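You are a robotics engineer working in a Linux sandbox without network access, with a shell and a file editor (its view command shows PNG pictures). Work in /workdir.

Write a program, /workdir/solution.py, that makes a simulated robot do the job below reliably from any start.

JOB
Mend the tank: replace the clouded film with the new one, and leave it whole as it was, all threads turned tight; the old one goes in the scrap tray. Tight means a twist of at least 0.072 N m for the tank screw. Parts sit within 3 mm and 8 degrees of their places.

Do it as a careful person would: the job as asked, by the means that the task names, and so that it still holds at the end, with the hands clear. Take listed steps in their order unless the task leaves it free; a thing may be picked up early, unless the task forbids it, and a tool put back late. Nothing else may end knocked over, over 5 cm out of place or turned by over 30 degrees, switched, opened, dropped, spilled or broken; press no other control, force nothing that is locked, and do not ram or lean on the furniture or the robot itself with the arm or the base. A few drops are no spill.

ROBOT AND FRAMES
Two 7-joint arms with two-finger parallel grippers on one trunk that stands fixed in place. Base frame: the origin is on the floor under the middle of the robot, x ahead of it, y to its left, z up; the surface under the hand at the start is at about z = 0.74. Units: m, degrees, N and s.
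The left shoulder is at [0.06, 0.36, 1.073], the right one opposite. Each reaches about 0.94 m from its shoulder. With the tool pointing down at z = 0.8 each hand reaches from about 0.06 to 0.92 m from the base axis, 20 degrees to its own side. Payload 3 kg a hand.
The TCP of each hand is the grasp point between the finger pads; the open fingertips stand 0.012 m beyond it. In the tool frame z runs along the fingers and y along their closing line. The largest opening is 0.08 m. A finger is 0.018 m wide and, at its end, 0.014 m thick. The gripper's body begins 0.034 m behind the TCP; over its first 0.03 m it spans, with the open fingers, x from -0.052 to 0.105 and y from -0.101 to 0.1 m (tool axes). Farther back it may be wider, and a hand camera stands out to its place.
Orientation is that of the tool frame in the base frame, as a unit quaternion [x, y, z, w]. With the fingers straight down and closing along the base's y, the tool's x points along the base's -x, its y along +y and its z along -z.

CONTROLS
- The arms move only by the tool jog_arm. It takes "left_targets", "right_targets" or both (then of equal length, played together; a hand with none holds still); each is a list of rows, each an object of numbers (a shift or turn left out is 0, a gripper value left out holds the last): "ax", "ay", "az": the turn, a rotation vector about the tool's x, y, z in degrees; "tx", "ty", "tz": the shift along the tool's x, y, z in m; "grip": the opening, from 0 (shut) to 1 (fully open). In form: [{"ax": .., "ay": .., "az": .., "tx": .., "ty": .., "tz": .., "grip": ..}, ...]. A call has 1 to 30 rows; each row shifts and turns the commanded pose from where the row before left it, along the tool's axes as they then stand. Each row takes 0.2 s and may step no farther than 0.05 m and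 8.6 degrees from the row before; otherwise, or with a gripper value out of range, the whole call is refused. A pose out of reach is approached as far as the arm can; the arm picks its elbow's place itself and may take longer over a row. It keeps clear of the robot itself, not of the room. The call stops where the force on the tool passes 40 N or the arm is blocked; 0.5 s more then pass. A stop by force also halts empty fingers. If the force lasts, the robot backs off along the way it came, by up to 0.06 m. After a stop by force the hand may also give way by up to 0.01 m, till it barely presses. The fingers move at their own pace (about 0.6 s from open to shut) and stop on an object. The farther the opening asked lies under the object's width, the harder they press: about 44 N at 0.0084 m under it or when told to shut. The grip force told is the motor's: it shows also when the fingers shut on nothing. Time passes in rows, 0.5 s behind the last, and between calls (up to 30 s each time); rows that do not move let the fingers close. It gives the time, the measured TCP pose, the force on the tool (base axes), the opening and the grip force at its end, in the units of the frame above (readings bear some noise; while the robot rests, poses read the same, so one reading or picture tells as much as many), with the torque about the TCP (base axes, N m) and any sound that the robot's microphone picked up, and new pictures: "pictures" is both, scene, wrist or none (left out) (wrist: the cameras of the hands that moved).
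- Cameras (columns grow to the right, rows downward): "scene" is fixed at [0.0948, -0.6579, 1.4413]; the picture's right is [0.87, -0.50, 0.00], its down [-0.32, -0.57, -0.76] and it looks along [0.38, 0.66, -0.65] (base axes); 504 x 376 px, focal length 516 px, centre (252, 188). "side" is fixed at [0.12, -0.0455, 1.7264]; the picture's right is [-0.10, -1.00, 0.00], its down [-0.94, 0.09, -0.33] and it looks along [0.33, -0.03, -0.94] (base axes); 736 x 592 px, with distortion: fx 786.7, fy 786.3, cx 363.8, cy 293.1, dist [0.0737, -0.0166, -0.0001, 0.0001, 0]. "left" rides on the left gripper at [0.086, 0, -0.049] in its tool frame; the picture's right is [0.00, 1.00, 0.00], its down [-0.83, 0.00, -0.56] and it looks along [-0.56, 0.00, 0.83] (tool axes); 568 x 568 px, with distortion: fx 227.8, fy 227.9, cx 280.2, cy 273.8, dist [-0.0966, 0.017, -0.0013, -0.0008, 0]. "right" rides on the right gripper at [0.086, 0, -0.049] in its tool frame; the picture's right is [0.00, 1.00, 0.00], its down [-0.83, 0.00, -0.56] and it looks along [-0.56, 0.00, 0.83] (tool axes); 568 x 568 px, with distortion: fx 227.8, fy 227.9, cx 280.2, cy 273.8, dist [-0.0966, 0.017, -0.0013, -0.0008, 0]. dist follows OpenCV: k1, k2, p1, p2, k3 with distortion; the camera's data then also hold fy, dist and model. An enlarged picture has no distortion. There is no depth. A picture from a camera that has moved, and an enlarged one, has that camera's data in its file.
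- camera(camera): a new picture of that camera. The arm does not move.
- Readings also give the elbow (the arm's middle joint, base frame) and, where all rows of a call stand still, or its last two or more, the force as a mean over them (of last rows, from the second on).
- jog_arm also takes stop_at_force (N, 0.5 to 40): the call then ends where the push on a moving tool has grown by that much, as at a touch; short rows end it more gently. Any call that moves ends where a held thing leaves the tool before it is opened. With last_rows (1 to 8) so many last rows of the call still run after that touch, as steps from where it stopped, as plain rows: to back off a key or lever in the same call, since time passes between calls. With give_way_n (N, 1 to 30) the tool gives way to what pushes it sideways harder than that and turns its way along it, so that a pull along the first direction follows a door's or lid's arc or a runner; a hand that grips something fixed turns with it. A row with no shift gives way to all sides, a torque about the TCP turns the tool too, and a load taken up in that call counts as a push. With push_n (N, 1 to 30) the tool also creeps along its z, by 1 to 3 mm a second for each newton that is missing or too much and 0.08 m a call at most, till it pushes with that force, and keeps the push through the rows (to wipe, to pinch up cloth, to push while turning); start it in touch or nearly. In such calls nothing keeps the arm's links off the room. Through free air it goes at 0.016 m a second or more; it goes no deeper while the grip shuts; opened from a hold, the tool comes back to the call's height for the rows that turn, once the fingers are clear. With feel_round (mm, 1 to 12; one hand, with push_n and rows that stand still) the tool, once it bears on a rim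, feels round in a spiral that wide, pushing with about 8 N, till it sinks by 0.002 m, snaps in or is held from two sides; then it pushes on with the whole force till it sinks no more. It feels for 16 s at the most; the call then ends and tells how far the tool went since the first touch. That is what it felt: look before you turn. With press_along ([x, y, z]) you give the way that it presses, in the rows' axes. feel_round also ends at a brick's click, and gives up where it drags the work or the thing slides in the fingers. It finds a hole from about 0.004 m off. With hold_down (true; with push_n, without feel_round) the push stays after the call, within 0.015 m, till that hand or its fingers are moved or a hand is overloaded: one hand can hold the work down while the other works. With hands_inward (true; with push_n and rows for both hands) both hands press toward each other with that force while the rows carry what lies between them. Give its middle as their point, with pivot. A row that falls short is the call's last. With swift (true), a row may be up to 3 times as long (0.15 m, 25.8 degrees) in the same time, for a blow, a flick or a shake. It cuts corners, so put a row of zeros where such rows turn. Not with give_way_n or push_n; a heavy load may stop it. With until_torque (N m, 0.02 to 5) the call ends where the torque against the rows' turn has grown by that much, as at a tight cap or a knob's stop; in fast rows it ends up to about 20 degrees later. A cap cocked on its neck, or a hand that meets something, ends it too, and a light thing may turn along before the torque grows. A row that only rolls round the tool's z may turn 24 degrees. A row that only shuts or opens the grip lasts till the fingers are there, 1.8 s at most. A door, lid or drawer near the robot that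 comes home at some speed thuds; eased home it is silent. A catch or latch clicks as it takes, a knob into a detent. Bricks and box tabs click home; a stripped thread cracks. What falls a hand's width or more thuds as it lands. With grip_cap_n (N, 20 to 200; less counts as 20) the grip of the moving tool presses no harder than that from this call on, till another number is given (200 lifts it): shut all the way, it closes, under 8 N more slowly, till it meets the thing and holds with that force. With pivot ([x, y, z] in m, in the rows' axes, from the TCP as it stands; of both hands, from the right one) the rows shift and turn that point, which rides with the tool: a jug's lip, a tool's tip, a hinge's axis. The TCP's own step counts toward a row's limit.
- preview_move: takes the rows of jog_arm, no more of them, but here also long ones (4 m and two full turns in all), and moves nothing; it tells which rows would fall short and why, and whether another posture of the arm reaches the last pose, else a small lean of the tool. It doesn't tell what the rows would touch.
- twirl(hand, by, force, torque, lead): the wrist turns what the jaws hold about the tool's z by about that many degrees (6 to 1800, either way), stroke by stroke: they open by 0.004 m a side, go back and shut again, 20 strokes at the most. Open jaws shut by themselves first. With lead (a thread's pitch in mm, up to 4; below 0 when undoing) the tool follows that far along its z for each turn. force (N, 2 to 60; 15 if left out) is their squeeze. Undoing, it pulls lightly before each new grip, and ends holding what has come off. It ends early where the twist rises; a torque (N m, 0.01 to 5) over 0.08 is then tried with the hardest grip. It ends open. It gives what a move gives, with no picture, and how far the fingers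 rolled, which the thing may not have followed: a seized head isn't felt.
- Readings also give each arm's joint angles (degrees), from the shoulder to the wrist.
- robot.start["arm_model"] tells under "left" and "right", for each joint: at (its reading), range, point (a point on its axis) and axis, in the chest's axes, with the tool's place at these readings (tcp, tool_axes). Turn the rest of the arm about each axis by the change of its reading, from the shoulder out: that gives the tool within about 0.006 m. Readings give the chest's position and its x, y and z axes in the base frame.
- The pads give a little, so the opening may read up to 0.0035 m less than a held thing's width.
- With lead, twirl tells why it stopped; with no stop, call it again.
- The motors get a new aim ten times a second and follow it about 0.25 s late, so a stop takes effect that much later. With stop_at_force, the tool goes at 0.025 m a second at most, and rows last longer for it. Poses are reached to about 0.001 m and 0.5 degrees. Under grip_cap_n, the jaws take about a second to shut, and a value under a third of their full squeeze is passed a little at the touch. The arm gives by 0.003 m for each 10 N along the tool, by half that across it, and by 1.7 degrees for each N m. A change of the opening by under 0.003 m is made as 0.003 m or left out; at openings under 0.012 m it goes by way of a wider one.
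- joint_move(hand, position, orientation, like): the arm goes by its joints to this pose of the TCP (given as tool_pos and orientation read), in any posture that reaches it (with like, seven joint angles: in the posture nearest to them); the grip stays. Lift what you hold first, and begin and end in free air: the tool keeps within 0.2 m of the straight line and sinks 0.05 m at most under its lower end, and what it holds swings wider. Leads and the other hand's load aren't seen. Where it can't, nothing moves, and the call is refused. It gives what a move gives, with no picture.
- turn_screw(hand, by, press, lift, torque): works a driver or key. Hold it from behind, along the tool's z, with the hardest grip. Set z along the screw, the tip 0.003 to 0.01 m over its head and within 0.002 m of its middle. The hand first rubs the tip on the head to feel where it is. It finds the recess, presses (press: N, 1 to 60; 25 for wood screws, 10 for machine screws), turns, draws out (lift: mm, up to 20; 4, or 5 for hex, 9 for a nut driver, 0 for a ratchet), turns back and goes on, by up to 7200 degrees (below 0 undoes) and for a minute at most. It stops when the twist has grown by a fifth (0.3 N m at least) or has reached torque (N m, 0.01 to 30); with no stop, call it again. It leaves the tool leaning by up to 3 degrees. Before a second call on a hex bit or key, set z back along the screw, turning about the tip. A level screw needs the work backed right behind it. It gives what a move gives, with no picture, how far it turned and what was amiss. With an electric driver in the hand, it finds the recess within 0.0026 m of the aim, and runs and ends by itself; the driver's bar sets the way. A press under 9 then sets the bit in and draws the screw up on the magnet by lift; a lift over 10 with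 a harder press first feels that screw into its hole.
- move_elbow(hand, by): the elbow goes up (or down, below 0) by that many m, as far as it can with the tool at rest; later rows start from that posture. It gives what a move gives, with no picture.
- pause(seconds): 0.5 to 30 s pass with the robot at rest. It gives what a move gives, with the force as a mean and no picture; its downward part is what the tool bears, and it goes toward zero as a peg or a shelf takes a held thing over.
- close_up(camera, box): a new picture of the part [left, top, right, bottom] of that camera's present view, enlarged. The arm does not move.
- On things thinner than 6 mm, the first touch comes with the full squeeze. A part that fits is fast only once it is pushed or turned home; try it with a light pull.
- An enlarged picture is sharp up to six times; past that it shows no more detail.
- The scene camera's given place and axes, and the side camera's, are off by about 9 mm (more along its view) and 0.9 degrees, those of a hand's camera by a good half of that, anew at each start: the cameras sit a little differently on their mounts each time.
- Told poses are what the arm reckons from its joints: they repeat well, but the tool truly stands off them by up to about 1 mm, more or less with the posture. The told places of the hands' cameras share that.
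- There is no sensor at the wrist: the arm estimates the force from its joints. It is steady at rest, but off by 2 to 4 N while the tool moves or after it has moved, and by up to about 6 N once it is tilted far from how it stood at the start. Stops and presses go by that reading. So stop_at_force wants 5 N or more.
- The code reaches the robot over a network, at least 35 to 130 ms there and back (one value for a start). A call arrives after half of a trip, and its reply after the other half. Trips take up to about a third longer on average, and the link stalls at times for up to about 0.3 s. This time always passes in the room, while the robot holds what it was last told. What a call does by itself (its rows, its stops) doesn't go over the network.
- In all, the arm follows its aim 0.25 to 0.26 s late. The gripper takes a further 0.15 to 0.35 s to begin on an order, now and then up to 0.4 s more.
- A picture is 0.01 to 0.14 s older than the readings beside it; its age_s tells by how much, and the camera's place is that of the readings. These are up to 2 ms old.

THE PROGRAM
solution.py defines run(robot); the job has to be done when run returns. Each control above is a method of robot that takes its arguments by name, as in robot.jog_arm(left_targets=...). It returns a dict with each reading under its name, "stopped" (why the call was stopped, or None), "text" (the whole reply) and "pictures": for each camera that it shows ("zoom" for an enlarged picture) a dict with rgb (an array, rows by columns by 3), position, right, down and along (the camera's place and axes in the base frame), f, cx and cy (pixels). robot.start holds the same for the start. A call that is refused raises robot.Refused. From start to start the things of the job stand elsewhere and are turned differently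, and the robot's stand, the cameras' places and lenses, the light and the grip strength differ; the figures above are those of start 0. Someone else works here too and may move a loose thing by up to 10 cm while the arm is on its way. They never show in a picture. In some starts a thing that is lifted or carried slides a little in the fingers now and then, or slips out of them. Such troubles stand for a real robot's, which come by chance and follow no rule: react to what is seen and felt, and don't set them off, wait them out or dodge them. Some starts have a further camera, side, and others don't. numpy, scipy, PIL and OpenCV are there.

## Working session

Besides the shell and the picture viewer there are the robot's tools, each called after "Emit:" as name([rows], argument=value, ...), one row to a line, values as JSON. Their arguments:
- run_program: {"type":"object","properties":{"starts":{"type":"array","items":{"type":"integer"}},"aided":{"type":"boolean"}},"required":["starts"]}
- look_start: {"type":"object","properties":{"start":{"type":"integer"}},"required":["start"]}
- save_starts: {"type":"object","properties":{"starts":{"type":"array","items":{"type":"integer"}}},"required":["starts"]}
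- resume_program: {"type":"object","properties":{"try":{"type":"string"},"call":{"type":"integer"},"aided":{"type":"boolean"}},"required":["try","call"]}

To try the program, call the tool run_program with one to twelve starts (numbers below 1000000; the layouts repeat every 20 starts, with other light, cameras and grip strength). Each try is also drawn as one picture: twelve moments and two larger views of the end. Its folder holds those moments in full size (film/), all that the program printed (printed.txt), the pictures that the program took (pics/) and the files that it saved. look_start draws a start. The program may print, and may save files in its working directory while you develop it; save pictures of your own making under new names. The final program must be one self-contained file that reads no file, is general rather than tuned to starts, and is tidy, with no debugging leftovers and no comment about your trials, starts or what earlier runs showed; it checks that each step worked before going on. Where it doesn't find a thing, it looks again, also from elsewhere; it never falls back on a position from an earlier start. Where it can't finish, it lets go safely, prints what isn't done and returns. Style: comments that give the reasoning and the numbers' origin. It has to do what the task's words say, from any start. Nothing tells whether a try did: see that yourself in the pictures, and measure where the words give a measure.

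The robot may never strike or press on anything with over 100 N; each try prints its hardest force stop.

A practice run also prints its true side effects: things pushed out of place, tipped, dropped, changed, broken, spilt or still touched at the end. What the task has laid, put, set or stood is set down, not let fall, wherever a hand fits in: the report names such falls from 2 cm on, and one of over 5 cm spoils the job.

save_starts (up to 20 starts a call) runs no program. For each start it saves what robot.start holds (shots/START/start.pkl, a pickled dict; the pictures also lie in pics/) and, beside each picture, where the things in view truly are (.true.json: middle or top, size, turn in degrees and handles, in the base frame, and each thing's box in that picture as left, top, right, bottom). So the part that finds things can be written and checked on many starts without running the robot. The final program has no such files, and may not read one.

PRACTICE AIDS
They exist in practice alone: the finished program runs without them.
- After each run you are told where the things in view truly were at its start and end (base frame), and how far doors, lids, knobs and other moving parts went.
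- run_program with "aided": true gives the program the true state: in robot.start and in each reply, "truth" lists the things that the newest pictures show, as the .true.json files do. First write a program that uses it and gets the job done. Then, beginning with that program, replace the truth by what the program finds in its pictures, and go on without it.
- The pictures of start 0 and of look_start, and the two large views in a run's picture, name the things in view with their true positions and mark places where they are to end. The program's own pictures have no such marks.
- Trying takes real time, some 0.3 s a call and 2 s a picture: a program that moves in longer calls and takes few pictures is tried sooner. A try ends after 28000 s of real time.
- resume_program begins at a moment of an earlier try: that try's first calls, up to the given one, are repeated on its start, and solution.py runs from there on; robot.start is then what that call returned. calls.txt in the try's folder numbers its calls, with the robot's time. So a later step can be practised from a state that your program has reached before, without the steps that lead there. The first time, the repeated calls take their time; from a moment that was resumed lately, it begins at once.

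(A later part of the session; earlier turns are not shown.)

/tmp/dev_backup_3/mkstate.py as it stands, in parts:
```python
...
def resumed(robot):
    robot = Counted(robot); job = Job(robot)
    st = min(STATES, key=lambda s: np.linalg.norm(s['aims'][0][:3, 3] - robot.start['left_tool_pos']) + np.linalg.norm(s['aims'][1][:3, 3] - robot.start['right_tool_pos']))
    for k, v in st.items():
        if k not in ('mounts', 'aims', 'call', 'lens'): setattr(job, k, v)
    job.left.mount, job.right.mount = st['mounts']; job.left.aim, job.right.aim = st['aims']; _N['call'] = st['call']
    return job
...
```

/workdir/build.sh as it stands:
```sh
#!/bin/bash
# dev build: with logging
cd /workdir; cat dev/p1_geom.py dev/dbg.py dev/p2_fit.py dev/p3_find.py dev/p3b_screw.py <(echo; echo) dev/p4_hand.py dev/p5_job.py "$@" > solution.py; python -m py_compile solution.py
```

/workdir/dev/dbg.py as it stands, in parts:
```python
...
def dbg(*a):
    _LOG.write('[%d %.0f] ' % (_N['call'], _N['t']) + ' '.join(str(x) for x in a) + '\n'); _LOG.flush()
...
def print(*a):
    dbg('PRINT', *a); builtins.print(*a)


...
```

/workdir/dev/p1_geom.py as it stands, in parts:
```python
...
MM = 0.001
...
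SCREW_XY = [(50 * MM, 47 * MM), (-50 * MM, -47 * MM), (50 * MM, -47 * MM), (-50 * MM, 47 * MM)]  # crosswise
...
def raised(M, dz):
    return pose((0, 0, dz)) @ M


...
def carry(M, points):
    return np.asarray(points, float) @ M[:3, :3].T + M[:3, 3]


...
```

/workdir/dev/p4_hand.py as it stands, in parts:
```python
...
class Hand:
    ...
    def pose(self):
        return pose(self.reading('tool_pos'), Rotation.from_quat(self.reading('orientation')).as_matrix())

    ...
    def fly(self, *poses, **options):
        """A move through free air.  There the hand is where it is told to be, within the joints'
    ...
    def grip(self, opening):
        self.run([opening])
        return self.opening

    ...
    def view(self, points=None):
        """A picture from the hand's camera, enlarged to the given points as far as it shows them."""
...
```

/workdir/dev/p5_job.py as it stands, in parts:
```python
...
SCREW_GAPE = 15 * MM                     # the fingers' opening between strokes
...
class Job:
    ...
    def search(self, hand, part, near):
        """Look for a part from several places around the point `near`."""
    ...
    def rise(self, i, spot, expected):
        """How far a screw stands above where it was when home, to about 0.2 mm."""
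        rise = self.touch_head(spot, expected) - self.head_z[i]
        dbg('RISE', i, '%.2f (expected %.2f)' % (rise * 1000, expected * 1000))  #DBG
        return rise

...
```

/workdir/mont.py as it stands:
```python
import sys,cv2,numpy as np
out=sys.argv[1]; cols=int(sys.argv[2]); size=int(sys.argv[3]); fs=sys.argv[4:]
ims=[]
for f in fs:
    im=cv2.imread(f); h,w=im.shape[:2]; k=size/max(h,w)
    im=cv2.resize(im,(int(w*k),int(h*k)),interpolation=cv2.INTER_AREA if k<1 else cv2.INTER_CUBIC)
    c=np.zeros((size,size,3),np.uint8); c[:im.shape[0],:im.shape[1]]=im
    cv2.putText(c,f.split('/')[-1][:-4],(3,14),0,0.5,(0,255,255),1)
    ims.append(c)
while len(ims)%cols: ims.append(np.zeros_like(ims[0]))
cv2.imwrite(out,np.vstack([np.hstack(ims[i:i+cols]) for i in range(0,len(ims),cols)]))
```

View /workdir/v/a.png

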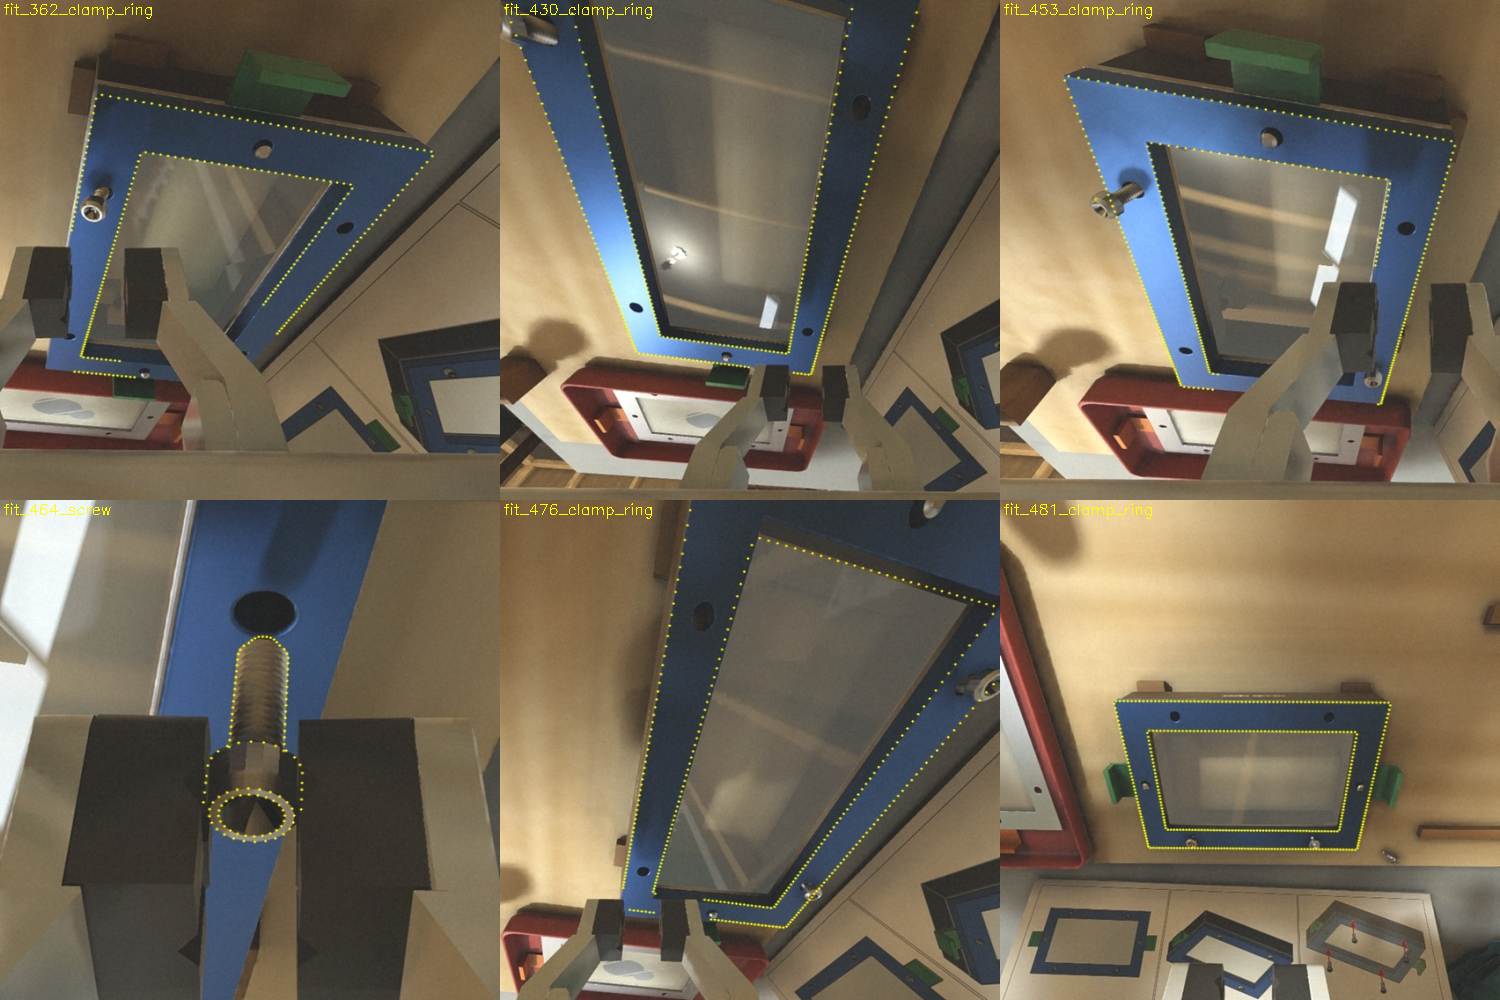

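```bash
cd /workdir; for s in 28 30; do echo == $s; ./S 026_start$s "take the screws out" "" 150 | grep -v "SCREW" | grep -vE "TAP \(0, 0, 0\) depth 3.0 short (-|0\.)" | head -48; done; cat dev/mkstate.py dev/x3.py
```

```text
== 28
[201 479] STEP take the screws out of the ring
[225 513] TAP (0, 0, 0) depth 9.6 short -0.14
[245 538] TAP (0, 0, 0) depth 9.6 short -0.37
[265 560] TAP (0, 0, 0) depth 9.6 short -0.04
[285 584] TAP (0, 0, 0) depth 9.6 short 0.38
[287 586] STEP put the clamp ring back
[287 586] GRIPS [(-89, np.float64(0.01)), (91, np.float64(1.01))]
[300 602] HELD clamp ring [-0.12 -0.24 0.72 0.1 0.31 0.07]
[303 605] HELD clamp ring [0.26 -0.09 -0.15 -0.07 0.03 0.01]
[304 606] AIM clamp ring [0.68 0.43 14.45 -0.22 -0.07 0.24]
[307 609] LANDED clamp ring True [0.03 -0.08 0.1 -0.06 0.2 -0.01]
[311 613] SITS [-0.23 -0.04 -0.03 0.01 0.23 -0.01]
[311 613] STEP put the screws back
[329 635] TAP (0, 0, 0) depth 9.6 short 1.02
[334 642] RISE 0 3.10 (expected 5.40)
[352 666] TAP (0, 0, 0) depth 9.6 short 0.41
[356 672] RISE 1 4.20 (expected 5.40)
[374 694] TAP (0, 0, 0) depth 9.6 short 0.47
[375 695] l 1 at [679.4 73. 802.7] yaw -80 F [-1. 0.7 -0.9] open 15.0/0 J7 -35.1 {stopped: stopped in row 1 (left hand): the force on the tool passed 
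[378 700] RISE 2 6.80 (expected 5.40)
[384 706] l 4 {stop_at_force: 8} at [676.4 73.8 809.6] yaw -80 F [-0.2 1.1 -0.1] open 15.0/0 J7 -37.3 {stopped: "stopped in row 4 (left hand): the for
[384 706] PRINT the fingers missed a screw; trying again
[395 716] l 4 {stop_at_force: 8} at [444.5 224.3 782.6] yaw -80 F [-0.5 0.3 1.5] open 15.0/0 J7 -33.8 {stopped: stopped in row 3 (left hand): the forc
[395 716] PRINT the fingers missed a screw; trying again
[406 728] l 3 {stop_at_force: 8} at [445.6 224.2 782.5] yaw -80 F [-0.8 0.5 0.2] open 15.0/0 J7 -33.6 {stopped: stopped in row 3 (left hand): the forc
[406 728] PRINT the fingers missed a screw; trying again
[417 740] l 3 {stop_at_force: 8} at [445.2 224. 782.6] yaw -80 F [-1.4 1.7 1.2] open 15.0/0 J7 -33.4 {stopped: "stopped in row 3 (left hand): the forc
[417 740] PRINT the fingers missed a screw; trying again
[428 752] l 3 {stop_at_force: 8} at [445.1 222.8 782.5] yaw -80 F [-1.3 1.1 1.2] open 15.0/0 J7 -31.9 {stopped: "stopped in row 3 (left hand): the for
[428 752] PRINT the fingers missed a screw; trying again
[439 764] l 3 {stop_at_force: 8} at [445.6 223.9 782.5] yaw -80 F [-0.9 0.9 1.4] open 15.0/0 J7 -32.8 {stopped: "stopped in row 3 (left hand): the for
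[439 764] PRINT the fingers missed a screw; trying again
[450 776] l 1 at [443.3 189.6 790.7] yaw -80 F [-1.2 0.1 2.2] open 15.0/0 J7 -29.5 {stopped: stopped in row 1 (left hand): the force on the tool passe
[451 778] l 5 {stop_at_force: 8} at [443.5 189.6 790.6] yaw -80 F [-2.1 0.8 2.1] open 15.0/0 J7 -29.5 {stopped: "stopped in row 3 (left hand): the for
[451 778] PRINT the fingers missed a screw; trying again
[464 791] l 4 {stop_at_force: 8} at [446.2 188.8 789.6] yaw -80 F [-0.5 -0.3 2.8] open 15.0/0 J7 -29.0 {stopped: "stopped in row 2 (left hand): the fo
[464 791] PRINT the fingers missed a screw; trying again
[478 805] l 4 {stop_at_force: 8} at [444.9 189.8 790.7] yaw -80 F [-3.5 1.1 7.] open 15.3/1 J7 -30.4 {stopped: "stopped in row 2 (left hand): the forc
[478 805] PRINT the fingers missed a screw; trying again
[490 818] l 1 at [442.9 189.2 790.6] yaw -80 F [-2.7 2.5 4.2] open 15.3/0 J7 -28.8 {stopped: stopped in row 1 (left hand): the force on the tool passe
[491 819] l 5 {stop_at_force: 8} at [442.6 189.1 790.6] yaw -80 F [-2.2 2.3 4.1] open 15.0/0 J7 -28.8 {stopped: "stopped in row 2 (left hand): the for
[491 819] PRINT the fingers missed a screw; trying again
[501 830] l 1 at [444.5 190.1 791.1] yaw -80 F [-1. 0.3 1.5] open 15.0/0 J7 -29.0 {stopped: stopped in row 1 (left hand): the force on the tool passed
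[502 831] l 5 {stop_at_force: 8} at [444.5 190.1 791.3] yaw -80 F [-2.2 1.1 2.2] open 15.0/0 J7 -29.0 {stopped: "stopped in row 2 (left hand): the for
[502 831] PRINT the fingers missed a screw; trying again
[513 843] l 1 at [445.6 190.3 789.9] yaw -80 F [-0.5 -0.7 0.9] open 15.0/0 J7 -28.8 {stopped: stopped in row 1 (left hand): the force on the tool pass
[514 844] l 4 {stop_at_force: 8} at [445.8 189.7 790.1] yaw -80 F [-1.3 1.2 0.5] open 15.0/0 J7 -28.7 {stopped: "stopped in row 2 (left hand): the for
[514 844] PRINT the fingers missed a screw; trying again
== 30
[203 478] STEP take the screws out of the ring
[227 514] TAP (0, 0, 0) depth 9.6 short 1.20
[247 538] TAP (0, 0, 0) depth 9.6 short 0.96
[268 560] TAP (0, 0, 0) depth 9.6 short 0.13
[288 583] TAP (0, 0, 0) depth 9.6 short 0.35
[290 585] STEP put the clamp ring back
[290 585] GRIPS [(-90, np.float64(0.02)), (90, np.float64(1.0))]
[303 601] HELD clamp ring [0.52 0.09 0.56 0.19 0.28 0.32]
[306 604] HELD clamp ring [-0.32 0.23 -0.26 -0.11 -0.41 -0.03]
[307 606] AIM clamp ring [-0.85 -0.24 14.09 -0. -0.06 -0.35]
[310 609] LANDED clamp ring True [-0.69 -0.53 -0.1 -0.38 -0.14 -0.38]
[314 612] SITS [-0.94 -0.61 -0.08 -0.22 -0. -0.25]
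[314 612] STEP put the screws back
[332 634] TAP (0, 0, 0) depth 9.6 short 1.06
[334 636] TAP (-1, 0, 0) depth 9.6 short 1.06
[336 638] TAP (1, 0, 0) depth 9.6 short 0.16
[341 646] RISE 0 3.10 (expected 5.40)
[359 669] TAP (0, 0, 0) depth 9.6 short 1.30
[364 676] RISE 1 3.40 (expected 5.40)
[382 698] TAP (0, 0, 0) depth 9.6 short 0.73
[387 704] RISE 2 3.80 (expected 5.40)
[405 727] TAP (0, 0, 0) depth 9.6 short 0.58
[409 732] RISE 3 5.10 (expected 5.40)
[409 732] STEP drive the screws in
[414 740] RISE 0 3.20 (expected 3.40)
[423 784] RISE 0 0.70 (expected 1.00)
[428 792] RISE 1 3.40 (expected 3.40)
[437 835] RISE 1 0.70 (expected 1.00)
[447 846] RISE 2 -3.80 (expected 3.40)
[447 846] PRINT a screw is missing; trying again
[458 858] RISE 2 -3.80 (expected 3.40)
[458 858] PRINT a screw is missing; trying again
[469 869] RISE 2 -4.00 (expected 3.40)
[469 869] PRINT a screw is missing; trying again
[480 880] RISE 2 -3.90 (expected 3.40)
[480 880] PRINT a screw is missing; trying again
[491 892] RISE 2 -3.80 (expected 3.40)
[491 892] PRINT a screw is missing; trying again
[502 904] RISE 2 -3.90 (expected 3.40)
[502 904] PRINT a screw is missing; trying again
[509 912] RISE 3 3.50 (expected 3.40)
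[518 956] RISE 3 0.80 (expected 1.00)
[518 956] PRINT Stopped: a screw is missing. Not done: drive the screws in, tighten the screws.
# states of earlier tries, as literals, keyed by the left hand's told position at that call
exec(open('/workdir/dev/off.py').read())
out = []
for run in sys.argv[1:]:
    st = pickle.load(open(run if run.endswith('.pkl') else run + '/state.pkl', 'rb'))
    if run.startswith('runs/011'):
        D = fits(run); ms = []
        for ds in (D[6:12], D[:6]):
            F = [fit_edges([d['view']], frame_edges(), d['found'], 2.5 * MM, (2 * MM, 1))[0] for d in ds]
            ms.append(calibrate([d['view'] for d in ds], F)[0])
        st['mounts'] = tuple(ms); st['ring'] = level(st['ring']); st['ring'][2, 3] = 0.786; st['tank'] = raised(st['ring'], -0.011)
    out.append(st); print('#', run, 'call', st['call'])
print('from numpy import array, float64')
np.set_printoptions(precision=7)
print('STATES =', repr(out).replace('np.float64', 'float64'))
print('''
def resumed(robot):
    robot = Counted(robot); job = Job(robot)
    st = min(STATES, key=lambda s: np.linalg.norm(s['aims'][0][:3, 3] - robot.start['left_tool_pos']) + np.linalg.norm(s['aims'][1][:3, 3] - robot.start['right_tool_pos']))
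    for k, v in st.items():
        if k not in ('mounts', 'aims', 'call', 'lens'): setattr(job, k, v)
    job.left.mount, job.right.mount = st['mounts']; job.left.aim, job.right.aim = st['aims']; _N['call'] = st['call']
    return job
''')
def run(robot):
    job = resumed(robot)
    try:
        job.left.view(); job.right.view()
        for step in (job.park_ring, job.scrap_old_film, job.fit_new_film, job.refit_ring, job.start_screws, job.tighten_screws):
            dbg('STEP', step.__name__); save(job, step.__name__); step()
    except Trouble as t:
        print('Not done:', t)
```

```bash
cd /workdir; f() { ./L $1 $2 $3 600 | grep -vE "fit " | sed -E 's/head \[[^]]*\] axis \[[^]]*\] //; s/paint.*//; s/M \[[^]]*\] //; s/J7 [-0-9.]* //; s/\((film|bluecl|clouded),[^)]*\),?//g' | cut -c1-${4:-300}; }; f 026_start28 370 396; echo; f 026_start28 445 451; echo; f 026_start30 380 392;  f 026_start30 403 412
```

```text
[370 688] truth [(tanksc,[0.679,0.076,0.801],-2.0,3)]
[370 688] SCREW score 0.60 held [1.34 -0.05 8.41 1.71 -2.22 0.03]
[371 690] l 4 at [679.3 72.9 809.4] yaw -80 err [0.19 -0.76 0.67 -0.17 -0.05 -0.06] F [-0.2 0.8 1.1] open 7.8/34 
[371 690] TAP (0, 0, 0) depth 3.0 short 0.67
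[373 692] truth [(tanksc,[0.679,0.075,0.794],-2.0,0)]
[373 692] SCREW score 0.60 held [1.16 -0.05 8.58 2.06 -2.45 0.04]
[374 694] l 4 at [679.2 73.1 802.6] yaw -80 err [0.09 -0.56 0.47 -0.17 -0.05 -0.06] F [-1.2 -0.3 0.4] open 7.8/34 
[374 694] TAP (0, 0, 0) depth 9.6 short 0.47
[375 695] l 1 at [679.4 73. 802.7] yaw -80 err [0.29 -0.66 0.57 -0.17 -0.05 -0.06] F [-1. 0.7 -0.9] open 15.0/0 {stopped: stopped in row 1 (left hand): the force on the tool passed its limit at 40 N (the readings are from after the stop); the commanded pose is now the measured one, stops so far: 1, 
[376 696] l 1 at [679.1 73.1 822.8] yaw -80 err [-0.3 0.1 0.1 -0. -0. 0.] F [0.1 0.9 -1.1] open 11.9/0 {stops so far: 1, the hardest at 40 N}
[377 698] l 7 at [680. 75.5 809.7] yaw -80 err [0.98 0.16 4.72 0.16 0.01 -0.02] F [-3.5 0.9 9.1] open 4.8/34 {stops so far: 1, the hardest at 40 N}
[378 700] l 2 at [679.7 75.8 813.9] yaw -80 err [0.68 0.46 0.42 0.25 -0.06 -0.02] F [-0.9 0.7 -0.7] open 15.0/0 {stops so far: 1, the hardest at 40 N}
[378 700] RISE 2 6.80 (expected 5.40)
[379 701] l 3 at [679.5 75.4 828.7] yaw -80 err [0.46 -0.13 0.63 0.25 -0.06 -0.02] F [-1.1 1. -1.2] open 15.0/0 {stops so far: 1, the hardest at 40 N}
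[381 702] truth [(tanksc,[0.581,0.075,0.784],-164.0,0),(tanksc,[0.443,0.19,0.759],-61.0,10),(tanksc,[0.674,0.074,0.814],19.0,5),(tanksc,[0.672,-0.024,0.789],-57.0,79),(resint,[0.628,0.024,0.769],-90.0,0)]
[382 703] l 1 at [679.5 75.5 828.7] yaw -80 err [0.32 0.01 0.44 0.17 -0.04 -0.02] F [-1.1 1.1 -1.1] open 15.0/0 {stops so far: 1, the hardest at 40 N}
[383 704] l 1 at [675.5 73.7 815.9] yaw -80 err [-0.04 0.28 0.47 0.25 -0.06 -0.02] F [-1.9 0.2 0.3] open 15.0/0 {stops so far: 1, the hardest at 40 N}
[384 706] l 4 {stop_at_force: 8} at [676.4 73.8 809.6] yaw -80 err [0.86 0.38 6.17 0.16 0.01 -0.02] F [-0.2 1.1 -0.1] open 15.0/0 {stopped: "stopped in row 4 (left hand): the force on the tool changed by as much as was asked; the commanded pose now lies on the rows line, as far along as the tool got
[384 706] PRINT the fingers missed a screw; trying again
[385 706] l 1 at [676.4 73.8 809.6] yaw -80 err [0. 0. 0. 0.09 -0.07 -0.] F [-0.2 1.1 -0.1] open 15.0/0 {stops so far: 1, the hardest at 40 N}
[386 707] l 1 at [675.9 73.8 849.4] yaw -80 err [-0.5 0. -0.2 0.09 -0.07 -0.] F [-1.3 0.7 0.2] open 15.0/0 {stops so far: 1, the hardest at 40 N}
[387 708] l 3 at [675.2 73. 827.8] yaw -80 err [-0.33 -0.59 -0.33 -0.18 0.15 -0.02] F [-1.3 0.7 -0.4] open 15.0/0 {stops so far: 1, the hardest at 40 N}
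[389 710] truth [(tanksc,[0.67,0.072,0.814],20.0,5)]
[390 712] l 9 at [445. 224. 801.] yaw -80 err [-0.71 0.12 -0.33 -0.25 0.06 -0.02] F [0.4 0.9 0.2] open 15.0/0 {stops so far: 1, the hardest at 40 N}
[392 713] truth [(tanksc,[0.439,0.222,0.787],20.0,5)]
[393 714] l 1 at [445.3 223.9 801.] yaw -80 err [-0.19 -0.01 -0.23 -0.01 0.06 -0.02] F [0.2 0.9 0.4] open 15.0/0 {stops so far: 1, the hardest at 40 N}
[394 715] l 1 at [444.7 223.8 786.9] yaw -80 err [-0.34 -0.09 0.17 -0.09 0.07 -0.02] F [-0.9 1.2 0.8] open 15.0/0 {stops so far: 1, the hardest at 40 N}
[395 716] l 4 {stop_at_force: 8} at [444.5 224.3 782.6] yaw -80 err [-0.54 0.41 7.87 -0.18 0.15 -0.02] F [-0.5 0.3 1.5] open 15.0/0 {stopped: stopped in row 3 (left hand): the force on the tool passed its limit at 40 N (the readings are from after the stop); the commanded pose is now the measured on
[395 716] PRINT the fingers missed a screw; trying again
[396 717] l 1 at [444.5 224.3 782.6] yaw -80 err [0. 0. 0. 0.09 -0.07 -0.] F [-0.6 0.4 1.5] open 15.0/0 {stops so far: 2, the hardest at 40 N}

[445 770] truth [(tanksc,[0.576,-0.028,0.814],20.0,5)]
[446 773] l 9 at [444. 190.1 800.8] yaw -80 err [-0.79 0.25 -0.53 -0.07 -0.09 0.14] F [-1.1 0.4 -0.8] open 15.0/0 {stops so far: 3, the hardest at 40 N}
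[448 774] truth [(tanksc,[0.438,0.188,0.787],20.0,5)]
[449 775] l 1 at [444.1 189.7 800.8] yaw -80 err [-0.46 -0.22 -0.37 -0.05 -0.06 0.1] F [-1.2 0.5 -0.7] open 15.0/0 {stops so far: 3, the hardest at 40 N}
[450 776] l 1 at [443.3 189.6 790.7] yaw -80 err [-1.44 -0.19 4.27 -0.09 0.07 0.14] F [-1.2 0.1 2.2] open 15.0/0 {stopped: stopped in row 1 (left hand): the force on the tool passed its limit at 40 N (the readings are from after the stop); the commanded pose is now the measured one, stops so far: 4,
[451 778] l 5 {stop_at_force: 8} at [443.5 189.6 790.6] yaw -80 err [-1.24 -0.19 16.17 -0.09 0.07 0.14] F [-2.1 0.8 2.1] open 15.0/0 {stopped: "stopped in row 3 (left hand): the force on the tool changed by as much as was asked; the commanded pose now lies on the rows line, as far along as the tool 
[451 778] PRINT the fingers missed a screw; trying again

[381 696] truth [(tanksc,[0.577,0.175,0.793],-53.0,1)]
[381 696] SCREW score 0.60 held [0.08 -0.04 8.43 -1.71 1.94 0.03]
[382 698] l 4 at [577.8 175.5 803.5] yaw -80 err [0.74 0.31 0.73 0.02 0.01 0.19] F [1.2 -1. 2.4] open 8.1/20 
[382 698] TAP (0, 0, 0) depth 9.6 short 0.73
[383 699] l 1 at [577.6 175.6 803.4] yaw -80 err [0.54 0.41 0.63 0.02 0.01 0.19] F [0.8 -0.8 1.1] open 15.0/0 
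[384 700] l 1 at [577.6 175.6 823.] yaw -80 err [0.54 0.41 0.23 0.02 0.01 0.19] F [0.1 -0.4 0.8] open 15.0/0 
[385 702] l 7 at [577.3 174.8 806.5] yaw -80 err [0.52 0.18 1.1 0.09 -0.07 0.39] F [0.2 -0.3 2.3] open 0.0/16 
[386 703] l 1 at [577.4 175. 806.] yaw -80 err [0.62 0.38 2.6 -0.07 -0.09 0.39] F [-0.4 0.1 5.7] open 0.0/16 
[387 704] l 2 at [576.6 175.3 814.1] yaw -80 err [-0.18 0.68 0.2 -0.07 -0.09 0.39] F [1.5 -0.4 1.7] open 15.0/0 
[387 704] RISE 2 3.80 (expected 5.40)
[388 706] l 6 at [482. 75.8 829.4] yaw -80 err [-0.01 0.47 0.94 0.09 -0.07 0.39] F [1.7 0.1 2.5] open 15.0/0 
[390 707] truth [(tanksc,[0.482,0.175,0.784],-135.0,0),(tanksc,[0.345,0.289,0.758],-134.0,0),(tanksc,[0.582,0.168,0.789],-43.0,78),(tanksc,[0.576,0.074,0.784],-65.0,0)]
[391 710] l 9 at [344.3 289.2 801.9] yaw -80 err [0.39 0.06 0.31 -0.07 -0.09 0.39] F [1.4 -0.2 2.4] open 15.0/0 
[404 725] truth [(tanksc,[0.482,0.073,0.793],-134.0,0)]
[404 725] SCREW score 0.63 held [0.35 -0.07 8.53 -1.43 -0.05 -0.]
[405 727] l 4 at [481.9 74. 803.4] yaw -80 err [0.24 -0.03 0.58 -0.1 0.16 -0.18] F [-0.7 0. 2.] open 8.1/20 
[405 727] TAP (0, 0, 0) depth 9.6 short 0.58
[406 728] l 1 at [482. 74. 803.4] yaw -80 err [0.34 -0.03 0.58 -0.1 0.16 -0.18] F [-0.7 0. 2.] open 15.0/0 
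[407 729] l 1 at [481.1 73.6 823.5] yaw -80 err [-0.56 -0.43 0.68 -0.24 -0.02 -0.09] F [0.5 0.3 2.7] open 15.0/0 
[408 731] l 7 at [481.8 75. 807.] yaw -80 err [0.45 0.75 1.58 0.07 0.09 -0.18] F [1.6 0.2 4.5] open 0.0/16 
[409 732] l 2 at [480.8 74.6 814.5] yaw -80 err [-0.55 0.35 0.58 0.07 0.09 -0.18] F [-0.7 -0.3 1.8] open 15.0/0 
[409 732] RISE 3 5.10 (expected 5.40)
[409 732] STEP drive the screws in
[410 734] l 5 at [481.8 174.2 829.2] yaw -80 err [-0.09 -0.04 0.64 -0.01 0.16 -0.18] F [0.1 0. 1.1] open 15.0/0 
[412 735] truth [(tanksc,[0.482,0.075,0.784],178.0,0),(tanksc,[0.594,0.149,0.752],-62.0,80),(tanksc,[0.576,0.075,0.784],-65.0,0)]
```

```bash
cd /workdir; cat dev/off.py; cat runs/026_start30/calls.txt | sed -n 378,392p | cut -c1-200; python - <<'E'
import glob,re
# rise after feeding, and the next sighting of that screw
for f in sorted(glob.glob('runs/02[4-6]*/log.txt')):
    on=False; out=[]
    for l in open(f):
        if 'STEP put the screws back' in l: on=True
        if 'STEP drive the screws' in l: out.append('|')
        if 'STEP tighten' in l: on=False
        m=re.search(r'RISE (\d) (\S+) \(expected (\S+)\)',l)
        if on and m and m.group(3) in('5.40','3.40'): out.append(f'{m.group(1)}:{float(m.group(2)):.1f}')
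        if on and 'passed its limit' in l: out.append('!40N')
    print(f.split('/')[1],' '.join(out[:22]))
E
```

```text
import json, glob, sys, time, os
for f in ('p1_geom','p2_fit','p3_find','p3b_screw'):
    if os.path.exists(f'/workdir/dev/{f}.py'): exec(open(f'/workdir/dev/{f}.py').read())
np.set_printoptions(precision=2, suppress=True, linewidth=200)
def load(f, mount=None, opening=0.08):
    p = json.load(open(f[:-4] + '.json')); p['rgb'] = cv2.imread(f)[:, :, ::-1]
    return View(p, mount, opening)
def truths(s):
    th = {}
    for f in glob.glob(f'/workdir/shots/{s % 20}/pics/*.true.json'):
        for t in json.load(open(f))['things']:
            if 'centre' in t: th[t['name']] = t
    return th
def draw(v, model, M, k=1):
    im = cv2.resize(np.ascontiguousarray(v.rgb[:, :, ::-1].astype(np.uint8)), None, fx=k, fy=k, interpolation=cv2.INTER_CUBIC)
    rows = np.array(model.rows); P = carry(M, rows[:, :3])
    sight = carry(inv(M), v.eye[:3, 3]) - rows[:, :3]
    f1, f2 = (sight * rows[:, 6:9]).sum(1) > 0, (sight * rows[:, 9:12]).sum(1) > 0
    use = ((f1 != f2) if model.hue else (f1 | f2)) & v.shows(P)
    for u in (v.project(P[use]) + .5) * k - .5: cv2.circle(im, tuple(np.round(u * 16).astype(int)), 12, (0, 255, 255), -1, cv2.LINE_AA, 4)
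    return im
def sheet(name, ims, cols, size=None):
    if size: ims = [cv2.resize(i, (size, size), interpolation=cv2.INTER_AREA) for i in ims]
    ims = list(ims)
    while len(ims) % cols: ims.append(np.zeros_like(ims[0]))
    cv2.imwrite(name, np.vstack([np.hstack(ims[i:i+cols]) for i in range(0, len(ims), cols)]))
def vec(M): return np.r_[M[:3, 3] * 1000, Rotation.from_matrix(M[:3, :3]).as_rotvec(degrees=True)]

import pickle
def pics(run): return [f for f in sorted(glob.glob(f'{run}/pics/*.png'), key=lambda f: int(os.path.basename(f).split('_')[0])) if not os.path.basename(f).startswith('000')]
def fits(run):
    out = []; P = pics(run)
    for k, d in enumerate(pickle.load(open(f'{run}/fits.pkl', 'rb'))):
        d['file'] = P[d.get('index', k + 1)]
        d['view'] = load(d['file'], d['mount'], d['opening']); out.append(d)
    return out
378 692.7 s close_up
379 694.5 s jog_arm
380 695.6 s pause
381 695.7 s close_up
382 697.6 s jog_arm
383 698.8 s jog_arm
384 699.6 s jog_arm
385 702.5 s jog_arm
386 703.3 s jog_arm
387 704.5 s jog_arm
388 706.3 s jog_arm
389 707.4 s pause
390 707.5 s close_up
391 710.1 s jog_arm
392 711.2 s pause
024_start21 
025_start20 !40N 1:3.3 2:3.1 3:3.0
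025_start22 0:2.8 1:3.4 2:3.4 !40N
025_start23 0:-3.8 1:3.2 2:3.1 3:5.0 | 0:-4.0 0:-4.0 0:-3.9 0:-3.8 0:-3.8 0:-4.0 1:3.1 2:3.2 3:3.7 3:3.6 3:5.0 3:3.6 3:3.8 3:3.8
025_start31 0:2.9 1:2.8 2:3.3 3:3.4 | 0:3.0 1:2.9 2:3.2 3:3.1
026_start20 0:3.4 1:3.2 2:3.6 3:6.9
026_start21 
026_start22 1:3.1 2:3.1 3:3.1
026_start23 
026_start24 0:6.9 1:3.2 2:3.8 3:9.9 3:9.8 3:9.8 3:9.6 3:9.7 3:9.6
026_start25 0:3.4 1:3.1 2:3.0 3:3.4 | 0:3.3 1:3.0 2:3.2 3:3.1
026_start26 
026_start27 0:3.1 1:3.2 2:3.0 3:3.2 | 0:3.0 1:3.4 2:3.1 3:3.2
026_start28 0:3.1 1:4.2 !40N 2:6.8 !40N !40N !40N !40N !40N !40N
026_start29 0:3.3 1:3.2 2:3.4 3:3.3 | 0:3.3 1:3.3 2:3.4 3:3.4
026_start30 0:3.1 1:3.4 2:3.8 3:5.1 | 0:3.2 1:3.4 2:-3.8 2:-3.8 2:-4.0 2:-3.9 2:-3.8 2:-3.9 3:3.5
026_start32 0:3.0 1:3.4 2:3.1 3:3.3 | 0:3.1 1:3.4 2:3.3 3:3.5
```

```bash
cd /workdir; python dev/mkstate.py runs/026_start30/return_screws.pkl runs/026_start28/return_screws.pkl runs/026_start24/return_screws.pkl runs/026_start25/return_screws.pkl runs/026_start20/return_screws.pkl runs/026_start29/return_screws.pkl > dev/state.py; head -7 dev/state.py | cut -c1-100
cat > dev/xlib.py <<'E'

def peek(job, spot, tag):
    """picture of a screw standing in a hole; logs truth"""
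    hand = job.left
    v = hand.view([spot + (0, 0, 0.0), spot + (0, 0, 0.014)])
    dbg('PEEK', tag)
    cv2.imwrite('peek_%03d.jpg' % _N['call'], v.rgb[:, :, ::-1].astype(np.uint8))
    return v
E
cat > dev/x11.py <<'E'
def run(robot):
    job = resumed(robot); hand = job.left; hand.aim = hand.pose
    _N['call'] = 382
    spots = [carry(job.ring, (*xy, 0)) for xy in SCREW_XY]
    i = int(np.argmin([np.linalg.norm(s[:2] - hand.pose[:2, 3]) for s in spots])); spot = spots[i]
    hand.grip(SCREW_GAPE)
    hand.view()
    peek(job, spot, 'opened')
    hand.robot.pause(seconds=3)
    peek(job, spot, 'waited')
    hand.fly(raised(hand.aim, 20 * MM))
    peek(job, spot, 'raised')
    job.rise(i, spot, 5.4 * MM)
    peek(job, spot, 'touched')
    hand.fly(raised(hand.aim, 15 * MM))
    peek(job, spot, 'raised')
    hand.robot.pause(seconds=5)
    peek(job, spot, 'waited')
E
./build.sh dev/state.py dev/xlib.py dev/x11.py
```

```text
# runs/026_start30/return_screws.pkl call 314
# runs/026_start28/return_screws.pkl call 311
# runs/026_start24/return_screws.pkl call 337
# runs/026_start25/return_screws.pkl call 339
# runs/026_start20/return_screws.pkl call 326
# runs/026_start29/return_screws.pkl call 310
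from numpy import array, float64
```

Emit:
resume_program(try="026_start30", call=382, aided=true)

```text
start 30: the program ran to its end; ended at 722 s after 21 calls; force stops 0; side effects: none; picture: runs/027_start30/film.png
truly, at the start (base frame, m): film middle [0.513, 0.386, 0.766], turned -170.0 degrees; blue clamp ring middle [0.53, 0.125, 0.782], turned -90.0 degrees; tank screw middle [0.483, 0.175, 0.78], turned -90.0 degrees; tank screw middle [0.483, 0.075, 0.78], turned -90.0 degrees; tank screw middle [0.577, 0.175, 0.78], turned -90.0 degrees; tank screw middle [0.577, 0.075, 0.78], turned -90.0 degrees; clouded film middle [0.53, 0.125, 0.783], turned -90.0 degrees; scrap tray top [0.5, -0.105, 0.753], turned 90.0 degrees; resin tank leaflet middle [0.754, 0.112, 0.873], turned -89.0 degrees; scrap tray middle [0.5, -0.105, 0.76], turned -90.0 degrees; resin tank body middle [0.53, 0.125, 0.769], turned -90.0 degrees; stubby screwdriver middle [0.335, -0.042, 0.797], turned 95.0 degrees; resin tank parts board middle [0.46, 0.125, 0.759], turned -90.0 degrees; folded teal t-shirt middle [0.477, 0.641, 0.769], turned -89.0 degrees; folded teal t-shirt middle [0.494, 0.646, 0.749], turned -91.0 degrees; teal work t-shirt middle [0.799, 0.515, 0.781], its own corners (two of the hem, then the upper outer ends) [[0.843, 0.651, 0.742], [0.817, 0.515, 0.741], [0.722, 0.601, 0.743], [0.878, 0.585, 0.741]], the middle of its top edge [0.79, 0.376, 0.749], 13% lying open
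truly, at the end (base frame, m): film middle [0.53, 0.124, 0.783], turned 90.0 degrees; blue clamp ring middle [0.529, 0.124, 0.782], turned -90.0 degrees; tank screw middle [0.482, 0.175, 0.784], turned -135.0 degrees; tank screw middle [0.345, 0.289, 0.758], turned -134.0 degrees; tank screw middle [0.582, 0.168, 0.789], turned -44.0 degrees; tank screw middle [0.576, 0.074, 0.784], turned -65.0 degrees; clouded film middle [0.499, -0.105, 0.761], turned 0.0 degrees; scrap tray top [0.501, -0.104, 0.753], turned 90.0 degrees; resin tank body middle [0.529, 0.125, 0.769], turned -90.0 degrees; resin tank parts board middle [0.459, 0.125, 0.759], turned -90.0 degrees; resin tank leaflet middle [0.754, 0.112, 0.873], turned -89.0 degrees; scrap tray middle [0.501, -0.104, 0.76], turned -90.0 degrees; stubby screwdriver middle [0.335, -0.042, 0.797], turned 113.0 degrees; teal work t-shirt middle [0.799, 0.515, 0.781], its own corners (two of the hem, then the upper outer ends) [[0.843, 0.651, 0.742], [0.817, 0.515, 0.741], [0.722, 0.601, 0.743], [0.878, 0.585, 0.741]], the middle of its top edge [0.79, 0.376, 0.749], 13% lying open
```

```bash
cd /workdir; cat > T <<'E'
#!/bin/bash
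# T run from to [width]: compact log with screws' truth only
./L $1 $2 $3 700 | grep -vE " fit " | sed -E 's/head \[[^]]*\] axis \[[^]]*\] //; s/paint.*//; s/M \[[^]]*\] //; s/J7 [-0-9.]* //; s/\((film|bluecl|clouded),[^)]*\),?//g; s/tanksc,//g; s/\{stops so far.*//; s/ \(the readings.*//; s/; the commanded.*//' | grep -v "truth \[\]" | cut -c1-${4:-240}
E
chmod +x T; ./T 027_start30 0 999; python mont.py v/a.png 3 420 runs/027_start30/peek*
```

```text
[383 699] l 1 at [577.6 175.7 803.5] yaw -80 err [-0.2 0.1 -0.1 0. 0. 0.] F [0.8 -0.8 1.1] open 15.0/0 
[385 700] truth [([0.482,0.175,0.784],-135.0,0),([0.345,0.289,0.758],-134.0,0),([0.582,0.168,0.789],-43.0,78),([0.576,0.074,0.784],-65.0,0),(resint,[0.529,0.125,0.769],-90.0,0)]
[387 701] PEEK opened
[390 706] PEEK waited
[391 707] l 1 at [577.3 175.4 823.6] yaw -80 err [-0.5 -0.2 0. -0. 0. -0.] F [1.6 -0.1 2.3] open 15.0/0 
[393 708] PEEK raised
[394 711] l 7 at [581.7 173.6 806.8] yaw -80 err [-0.04 0.04 2.11 -0.32 -0.03 -0.18] F [0.7 0.1 7.9] open 0.0/16 
[395 712] l 2 at [581.7 173.9 813.3] yaw -80 err [-0.04 0.34 0.11 0.01 -0.16 -0.1] F [1.5 0.7 2.1] open 15.0/0 
[395 712] RISE 0 4.50 (expected 5.40)
[397 713] truth [([0.582,0.168,0.789],-44.0,77)]
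[397 713] PEEK touched
[398 714] l 1 at [581.6 173.9 828.2] yaw -80 err [-0.14 0.34 0.01 0.01 -0.16 -0.1] F [0.9 -0.4 1.8] open 15.0/0 
[400 715] PEEK raised
[403 722] PEEK waited
```

View /workdir/v/a.png

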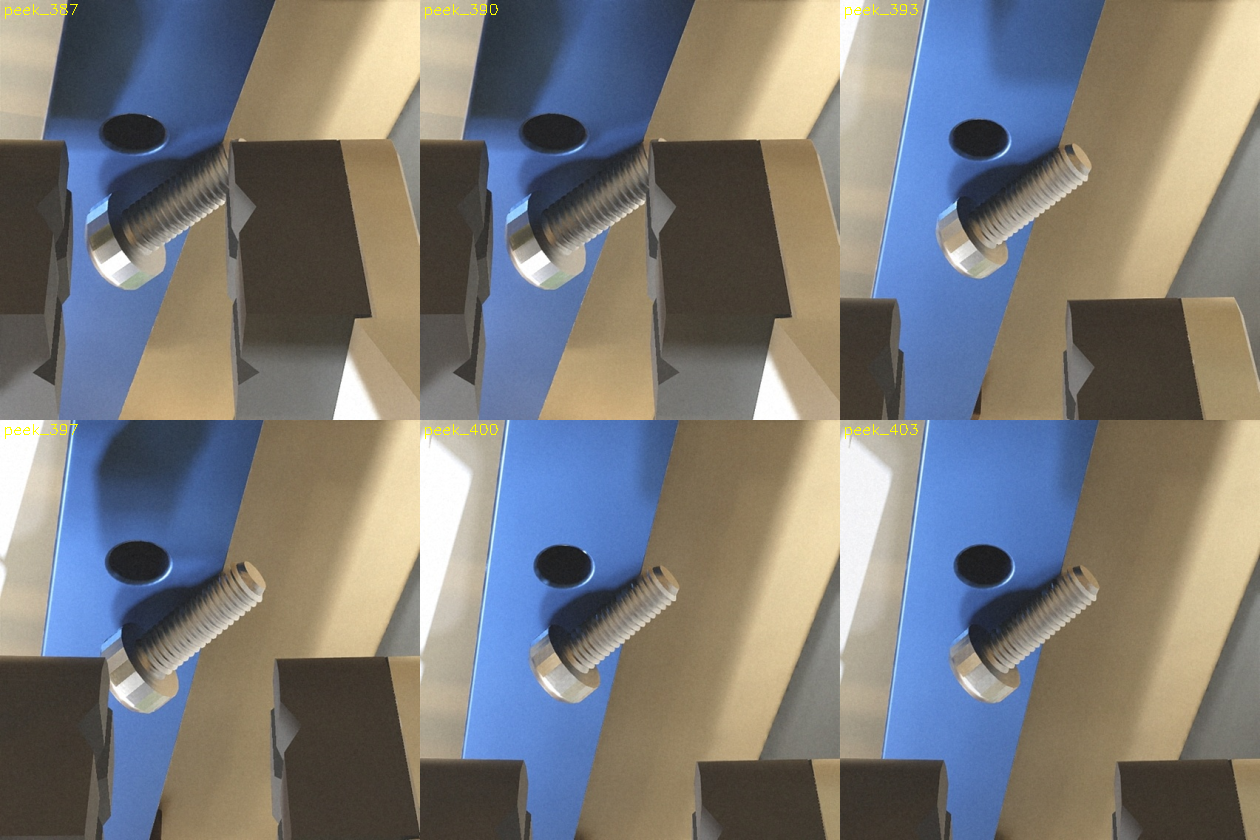

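```bash
cd /workdir; for s in 20 22; do n=$(grep -m1 "passed its limit" runs/025_start$s/log.txt | sed -E 's/^\[([0-9]+) .*/\1/'); echo == $s $n; ./T 025_start$s $((n-5)) $((n+12)) 220; done; n=$(grep -m1 "RISE 0 -3.8" runs/025_start23/log.txt | sed -E 's/^\[([0-9]+) .*/\1/'); echo == 23; ./T 025_start23 $((n-12)) $((n+4)) 220
```

```text
== 20 351
[346 630] l 4 at [485.4 -24.2 811.1] yaw -80 err [0.35 -1.09 2.65 -0.01 0.16 -0.18] F [-1.4 1.4 5.5] open 7.6/45 
[346 630] TAP 0 depth 3.0 short 2.65
[347 631] l 2 at [485. -23.5 813.4] yaw -80 err [-0.05 -0.39 0.3 -0.01 0.16 -0.18] F [-0.5 0.5 0.4] open 7.6/44 
[348 632] l 3 at [485.9 -25. 811.4] yaw -80 err [0.64 -0.71 2.95 -0.01 0.16 -0.18] F [-0.3 3.1 4.6] open 7.6/45 
[348 632] TAP 1 depth 3.0 short 2.95
[349 633] l 2 at [485.4 -24.1 813.9] yaw -80 err [0.14 0.19 0.5 -0.01 0.16 -0.1] F [-0.8 0.9 0.2] open 7.6/45 
[350 634] l 3 at [485.3 -22. 808.7] yaw -80 err [0.46 -0.08 0.25 -0.01 0.16 -0.18] F [-0.2 0.9 1.4] open 7.6/45 
[350 634] TAP 2 depth 3.0 short 0.25
[351 636] l 5 at [484.7 -22.4 801.2] yaw -80 err [-0.14 -0.48 1.25 -0.28 0.38 -0.18] F [0.9 2.6 1.1] open 7.7/45 {stopped: stopped in row 5 (left hand): the force on the tool passed its limit at 40 N
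[351 636] PRINT a screw slipped; trying again
[352 637] l 14 {stop_at_force: 7} at [484.5 -22.4 799.2] yaw -80 err [-0.2 0. 38.2 -0. 0. -0.] F [0.4 1.5 1.6] open 7.7/45 {stopped: "stopped in row 3 (left hand): the force on the tool changed by as much as was asked
[353 638] l 1 at [484.5 -22.4 799.2] yaw -80 err [0. 0. 0. 0. 0. 0.] F [-0.2 0.6 1.] open 14.7/0 
[354 639] l 1 at [484.5 -21.9 838.5] yaw -80 err [0. 0.5 -0.7 -0. 0. -0.] F [0.2 0.8 -0.6] open 14.7/0 
[355 640] l 3 at [484.6 -23.6 828.1] yaw -80 err [-0.4 -0.53 -0.35 0. 0. -0.18] F [-0.8 0.5 0.4] open 14.7/0 
[357 641] truth [([0.485,-0.025,0.784],-155.0,0),([0.348,0.091,0.758],-90.0,0),([0.348,0.124,0.759],-109.0,1),([0.349,0.159,0.758],-120.0,0),(resint,[0.532,-0.075,0.769],-90.0,0)]
[358 644] l 9 at [345.9 190.9 801.9] yaw -80 err [-0.13 -0.15 0.53 0. 0. -0.18] F [-0.4 -0.2 0.4] open 14.7/0 
[361 646] l 1 at [345.9 190.9 801.9] yaw -80 err [-0.09 -0.1 0.37 0. 0. -0.13] F [-0.6 -0.2 0.4] open 14.7/0 
[362 646] l 1 at [347.7 191.7 786.4] yaw -80 err [-0.71 -0.28 0.15 0.09 -0.07 0.14] F [-0.1 -0.1 0.8] open 14.7/0 
[363 648] l 4 {stop_at_force: 8} at [348.3 192.1 774.5] yaw -80 err [-0.11 0.12 0.25 0.01 -0.16 0.14] F [-0.2 1. 1.3] open 14.7/0 
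== 22 441
[436 764] truth [([0.345,0.289,0.786],8.0,3)]
[437 768] l 14 at [480.5 74.2 817.] yaw -80 err [-0.27 -0.97 0.64 0.01 -0.16 0.14] F [1.4 -2.3 0.9] open 8.1/24 
[439 769] truth [([0.482,0.074,0.801],8.0,3)]
[440 770] l 4 at [481.1 75. 809.1] yaw -80 err [0.33 -0.17 0.74 0.09 -0.07 0.14] F [1.1 -1. -0.1] open 8.1/24 
[440 770] TAP 0 depth 3.0 short 0.74
[441 772] l 5 at [481.4 75.2 802.3] yaw -80 err [0.63 0.03 2.44 0.19 -0.31 0.14] F [0.7 -1.6 0.8] open 8.0/24 {stopped: stopped in row 5 (left hand): the force on the tool passed its limit at 40 N
[441 772] PRINT a screw slipped; trying again
[442 773] l 14 {stop_at_force: 7} at [481.3 75.4 800.2] yaw -80 err [-0.1 0.2 39.2 -0. -0. 0.] F [1.1 -0.8 0.5] open 8.3/23 {stopped: "stopped in row 2 (left hand): the force on the tool changed by as much as was asked
[443 775] l 1 at [481.3 75.6 800.4] yaw -80 err [0. 0.2 0.2 0. 0. 0.] F [1.4 -0.7 0.2] open 15.3/0 
[444 776] l 1 at [481.8 75.5 840.2] yaw -80 err [0.5 0.1 -0. -0.07 -0.09 -0.] F [0.8 -1.9 0.8] open 15.3/0 
[445 777] l 3 at [480.3 75.1 828.5] yaw -80 err [-0.38 -0.05 0.14 0.06 0.25 0.23] F [-0.1 0.5 0.] open 15.3/0 
[447 778] truth [([0.481,0.075,0.784],13.0,0),([0.575,0.075,0.784],-108.0,0),]
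[448 781] l 9 at [343. 289.3 802.1] yaw -80 err [-0.28 -0.29 0.29 -0.01 0.16 0.23] F [-0.3 -1.7 -0.1] open 15.3/0 
[451 783] l 1 at [342.9 289.3 802.1] yaw -80 err [-0.3 -0.2 0.2 0.06 0.2 0.16] F [-0.1 -1.6 0.1] open 15.3/0 
[452 784] l 1 at [342.3 288.2 787.2] yaw -80 err [-0.18 -0.72 0.21 0.07 0.09 0.23] F [0.7 -1.3 0.8] open 15.3/0 
[453 785] l 4 {stop_at_force: 8} at [342.2 288.8 775.3] yaw -80 err [-0.28 -0.12 0.31 0.06 0.25 -0.34] F [1.5 -1.9 0.8] open 15.3/0 
== 23
[385 685] l 3 at [481.8 -23.6 801.9] yaw -80 err [-0.24 0.02 1.81 -0.01 0.16 -0.18] F [0.9 -1.1 -0.5] open 7.8/27 
[385 685] TAP 2 depth 11.5 short 1.81
[386 686] l 1 at [481.4 -23. 805.] yaw -80 err [-0.64 0.62 1.1 -0.1 0.24 -0.18] F [1.7 0.2 -1.] open 7.8/27 
[387 688] l 3 at [481.3 -23.5 801.3] yaw -80 err [-0.34 0.7 1.21 -0.01 0.16 -0.18] F [1.1 -0.2 0.1] open 7.8/27 
[387 688] TAP 3 depth 11.5 short 1.21
[388 688] l 1 at [480.9 -23.5 804.2] yaw -80 err [-0.74 0.7 0.9 -0.01 0.16 -0.18] F [1.4 1.1 0.7] open 7.8/27 
[389 690] l 3 at [482.1 -23.5 801.1] yaw -80 err [-0.52 0.52 1.01 -0.01 0.16 -0.18] F [0.5 -0.3 -0.1] open 7.8/27 
[389 690] TAP 4 depth 11.5 short 1.01
[390 691] l 1 at [482. -23.5 801.1] yaw -80 err [-0.62 0.52 1.01 -0.01 0.16 -0.18] F [0.5 0.2 -0.4] open 14.8/0 
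[391 692] l 1 at [482.4 -23.4 821.4] yaw -80 err [-0.22 0.62 1.31 -0.01 0.16 -0.18] F [-0.2 0.5 0.6] open 14.8/0 
[392 694] l 7 at [481.5 -23.9 803.9] yaw -80 err [-0.63 0.21 0.41 -0.01 0.16 -0.18] F [0.4 -0.7 2.3] open 0.0/21 
[393 695] l 1 at [481.4 -24. 802.2] yaw -80 err [-0.73 0.11 0.71 -0.01 0.16 -0.18] F [0.9 0.1 0.7] open 0.0/21 
[394 696] l 1 at [481.5 -23.9 800.2] yaw -80 err [-0.63 0.21 0.71 -0.01 0.16 -0.18] F [0.1 -0.5 -0.5] open 0.0/21 
[395 697] l 1 at [481.5 -24. 798.4] yaw -80 err [-0.63 0.11 0.91 -0.01 0.16 -0.18] F [0.8 -0.8 -0.3] open 0.0/21 
[396 698] l 1 at [481.5 -24. 798.3] yaw -80 err [-0.63 0.11 2.81 -0.01 0.16 -0.18] F [-0.6 0.7 4.4] open 0.0/21 
[397 699] l 2 at [481.2 -23.9 812.7] yaw -80 err [-0.93 0.21 0.71 -0.01 0.16 -0.18] F [1.4 -1.3 0.3] open 15.0/0 
[397 699] RISE 0 -3.80 (expected 3.40)
[398 701] l 6 at [574. -124.7 828.8] yaw -80 err [-0.95 0.52 0.26 0.06 0.25 -0.18] F [1. 1.1 -1.2] open 15.0/0 
[400 702] truth [([0.5,-0.031,0.78],-93.0,81),(resint,[0.529,-0.074,0.769],-90.0,0)]
[401 705] l 12 at [342.5 157.2 801.2] yaw -80 err [-0.93 0.15 -0. -0.16 -0.01 -0.02] F [0.3 -0.6 -0.6] open 15.0/0 
```

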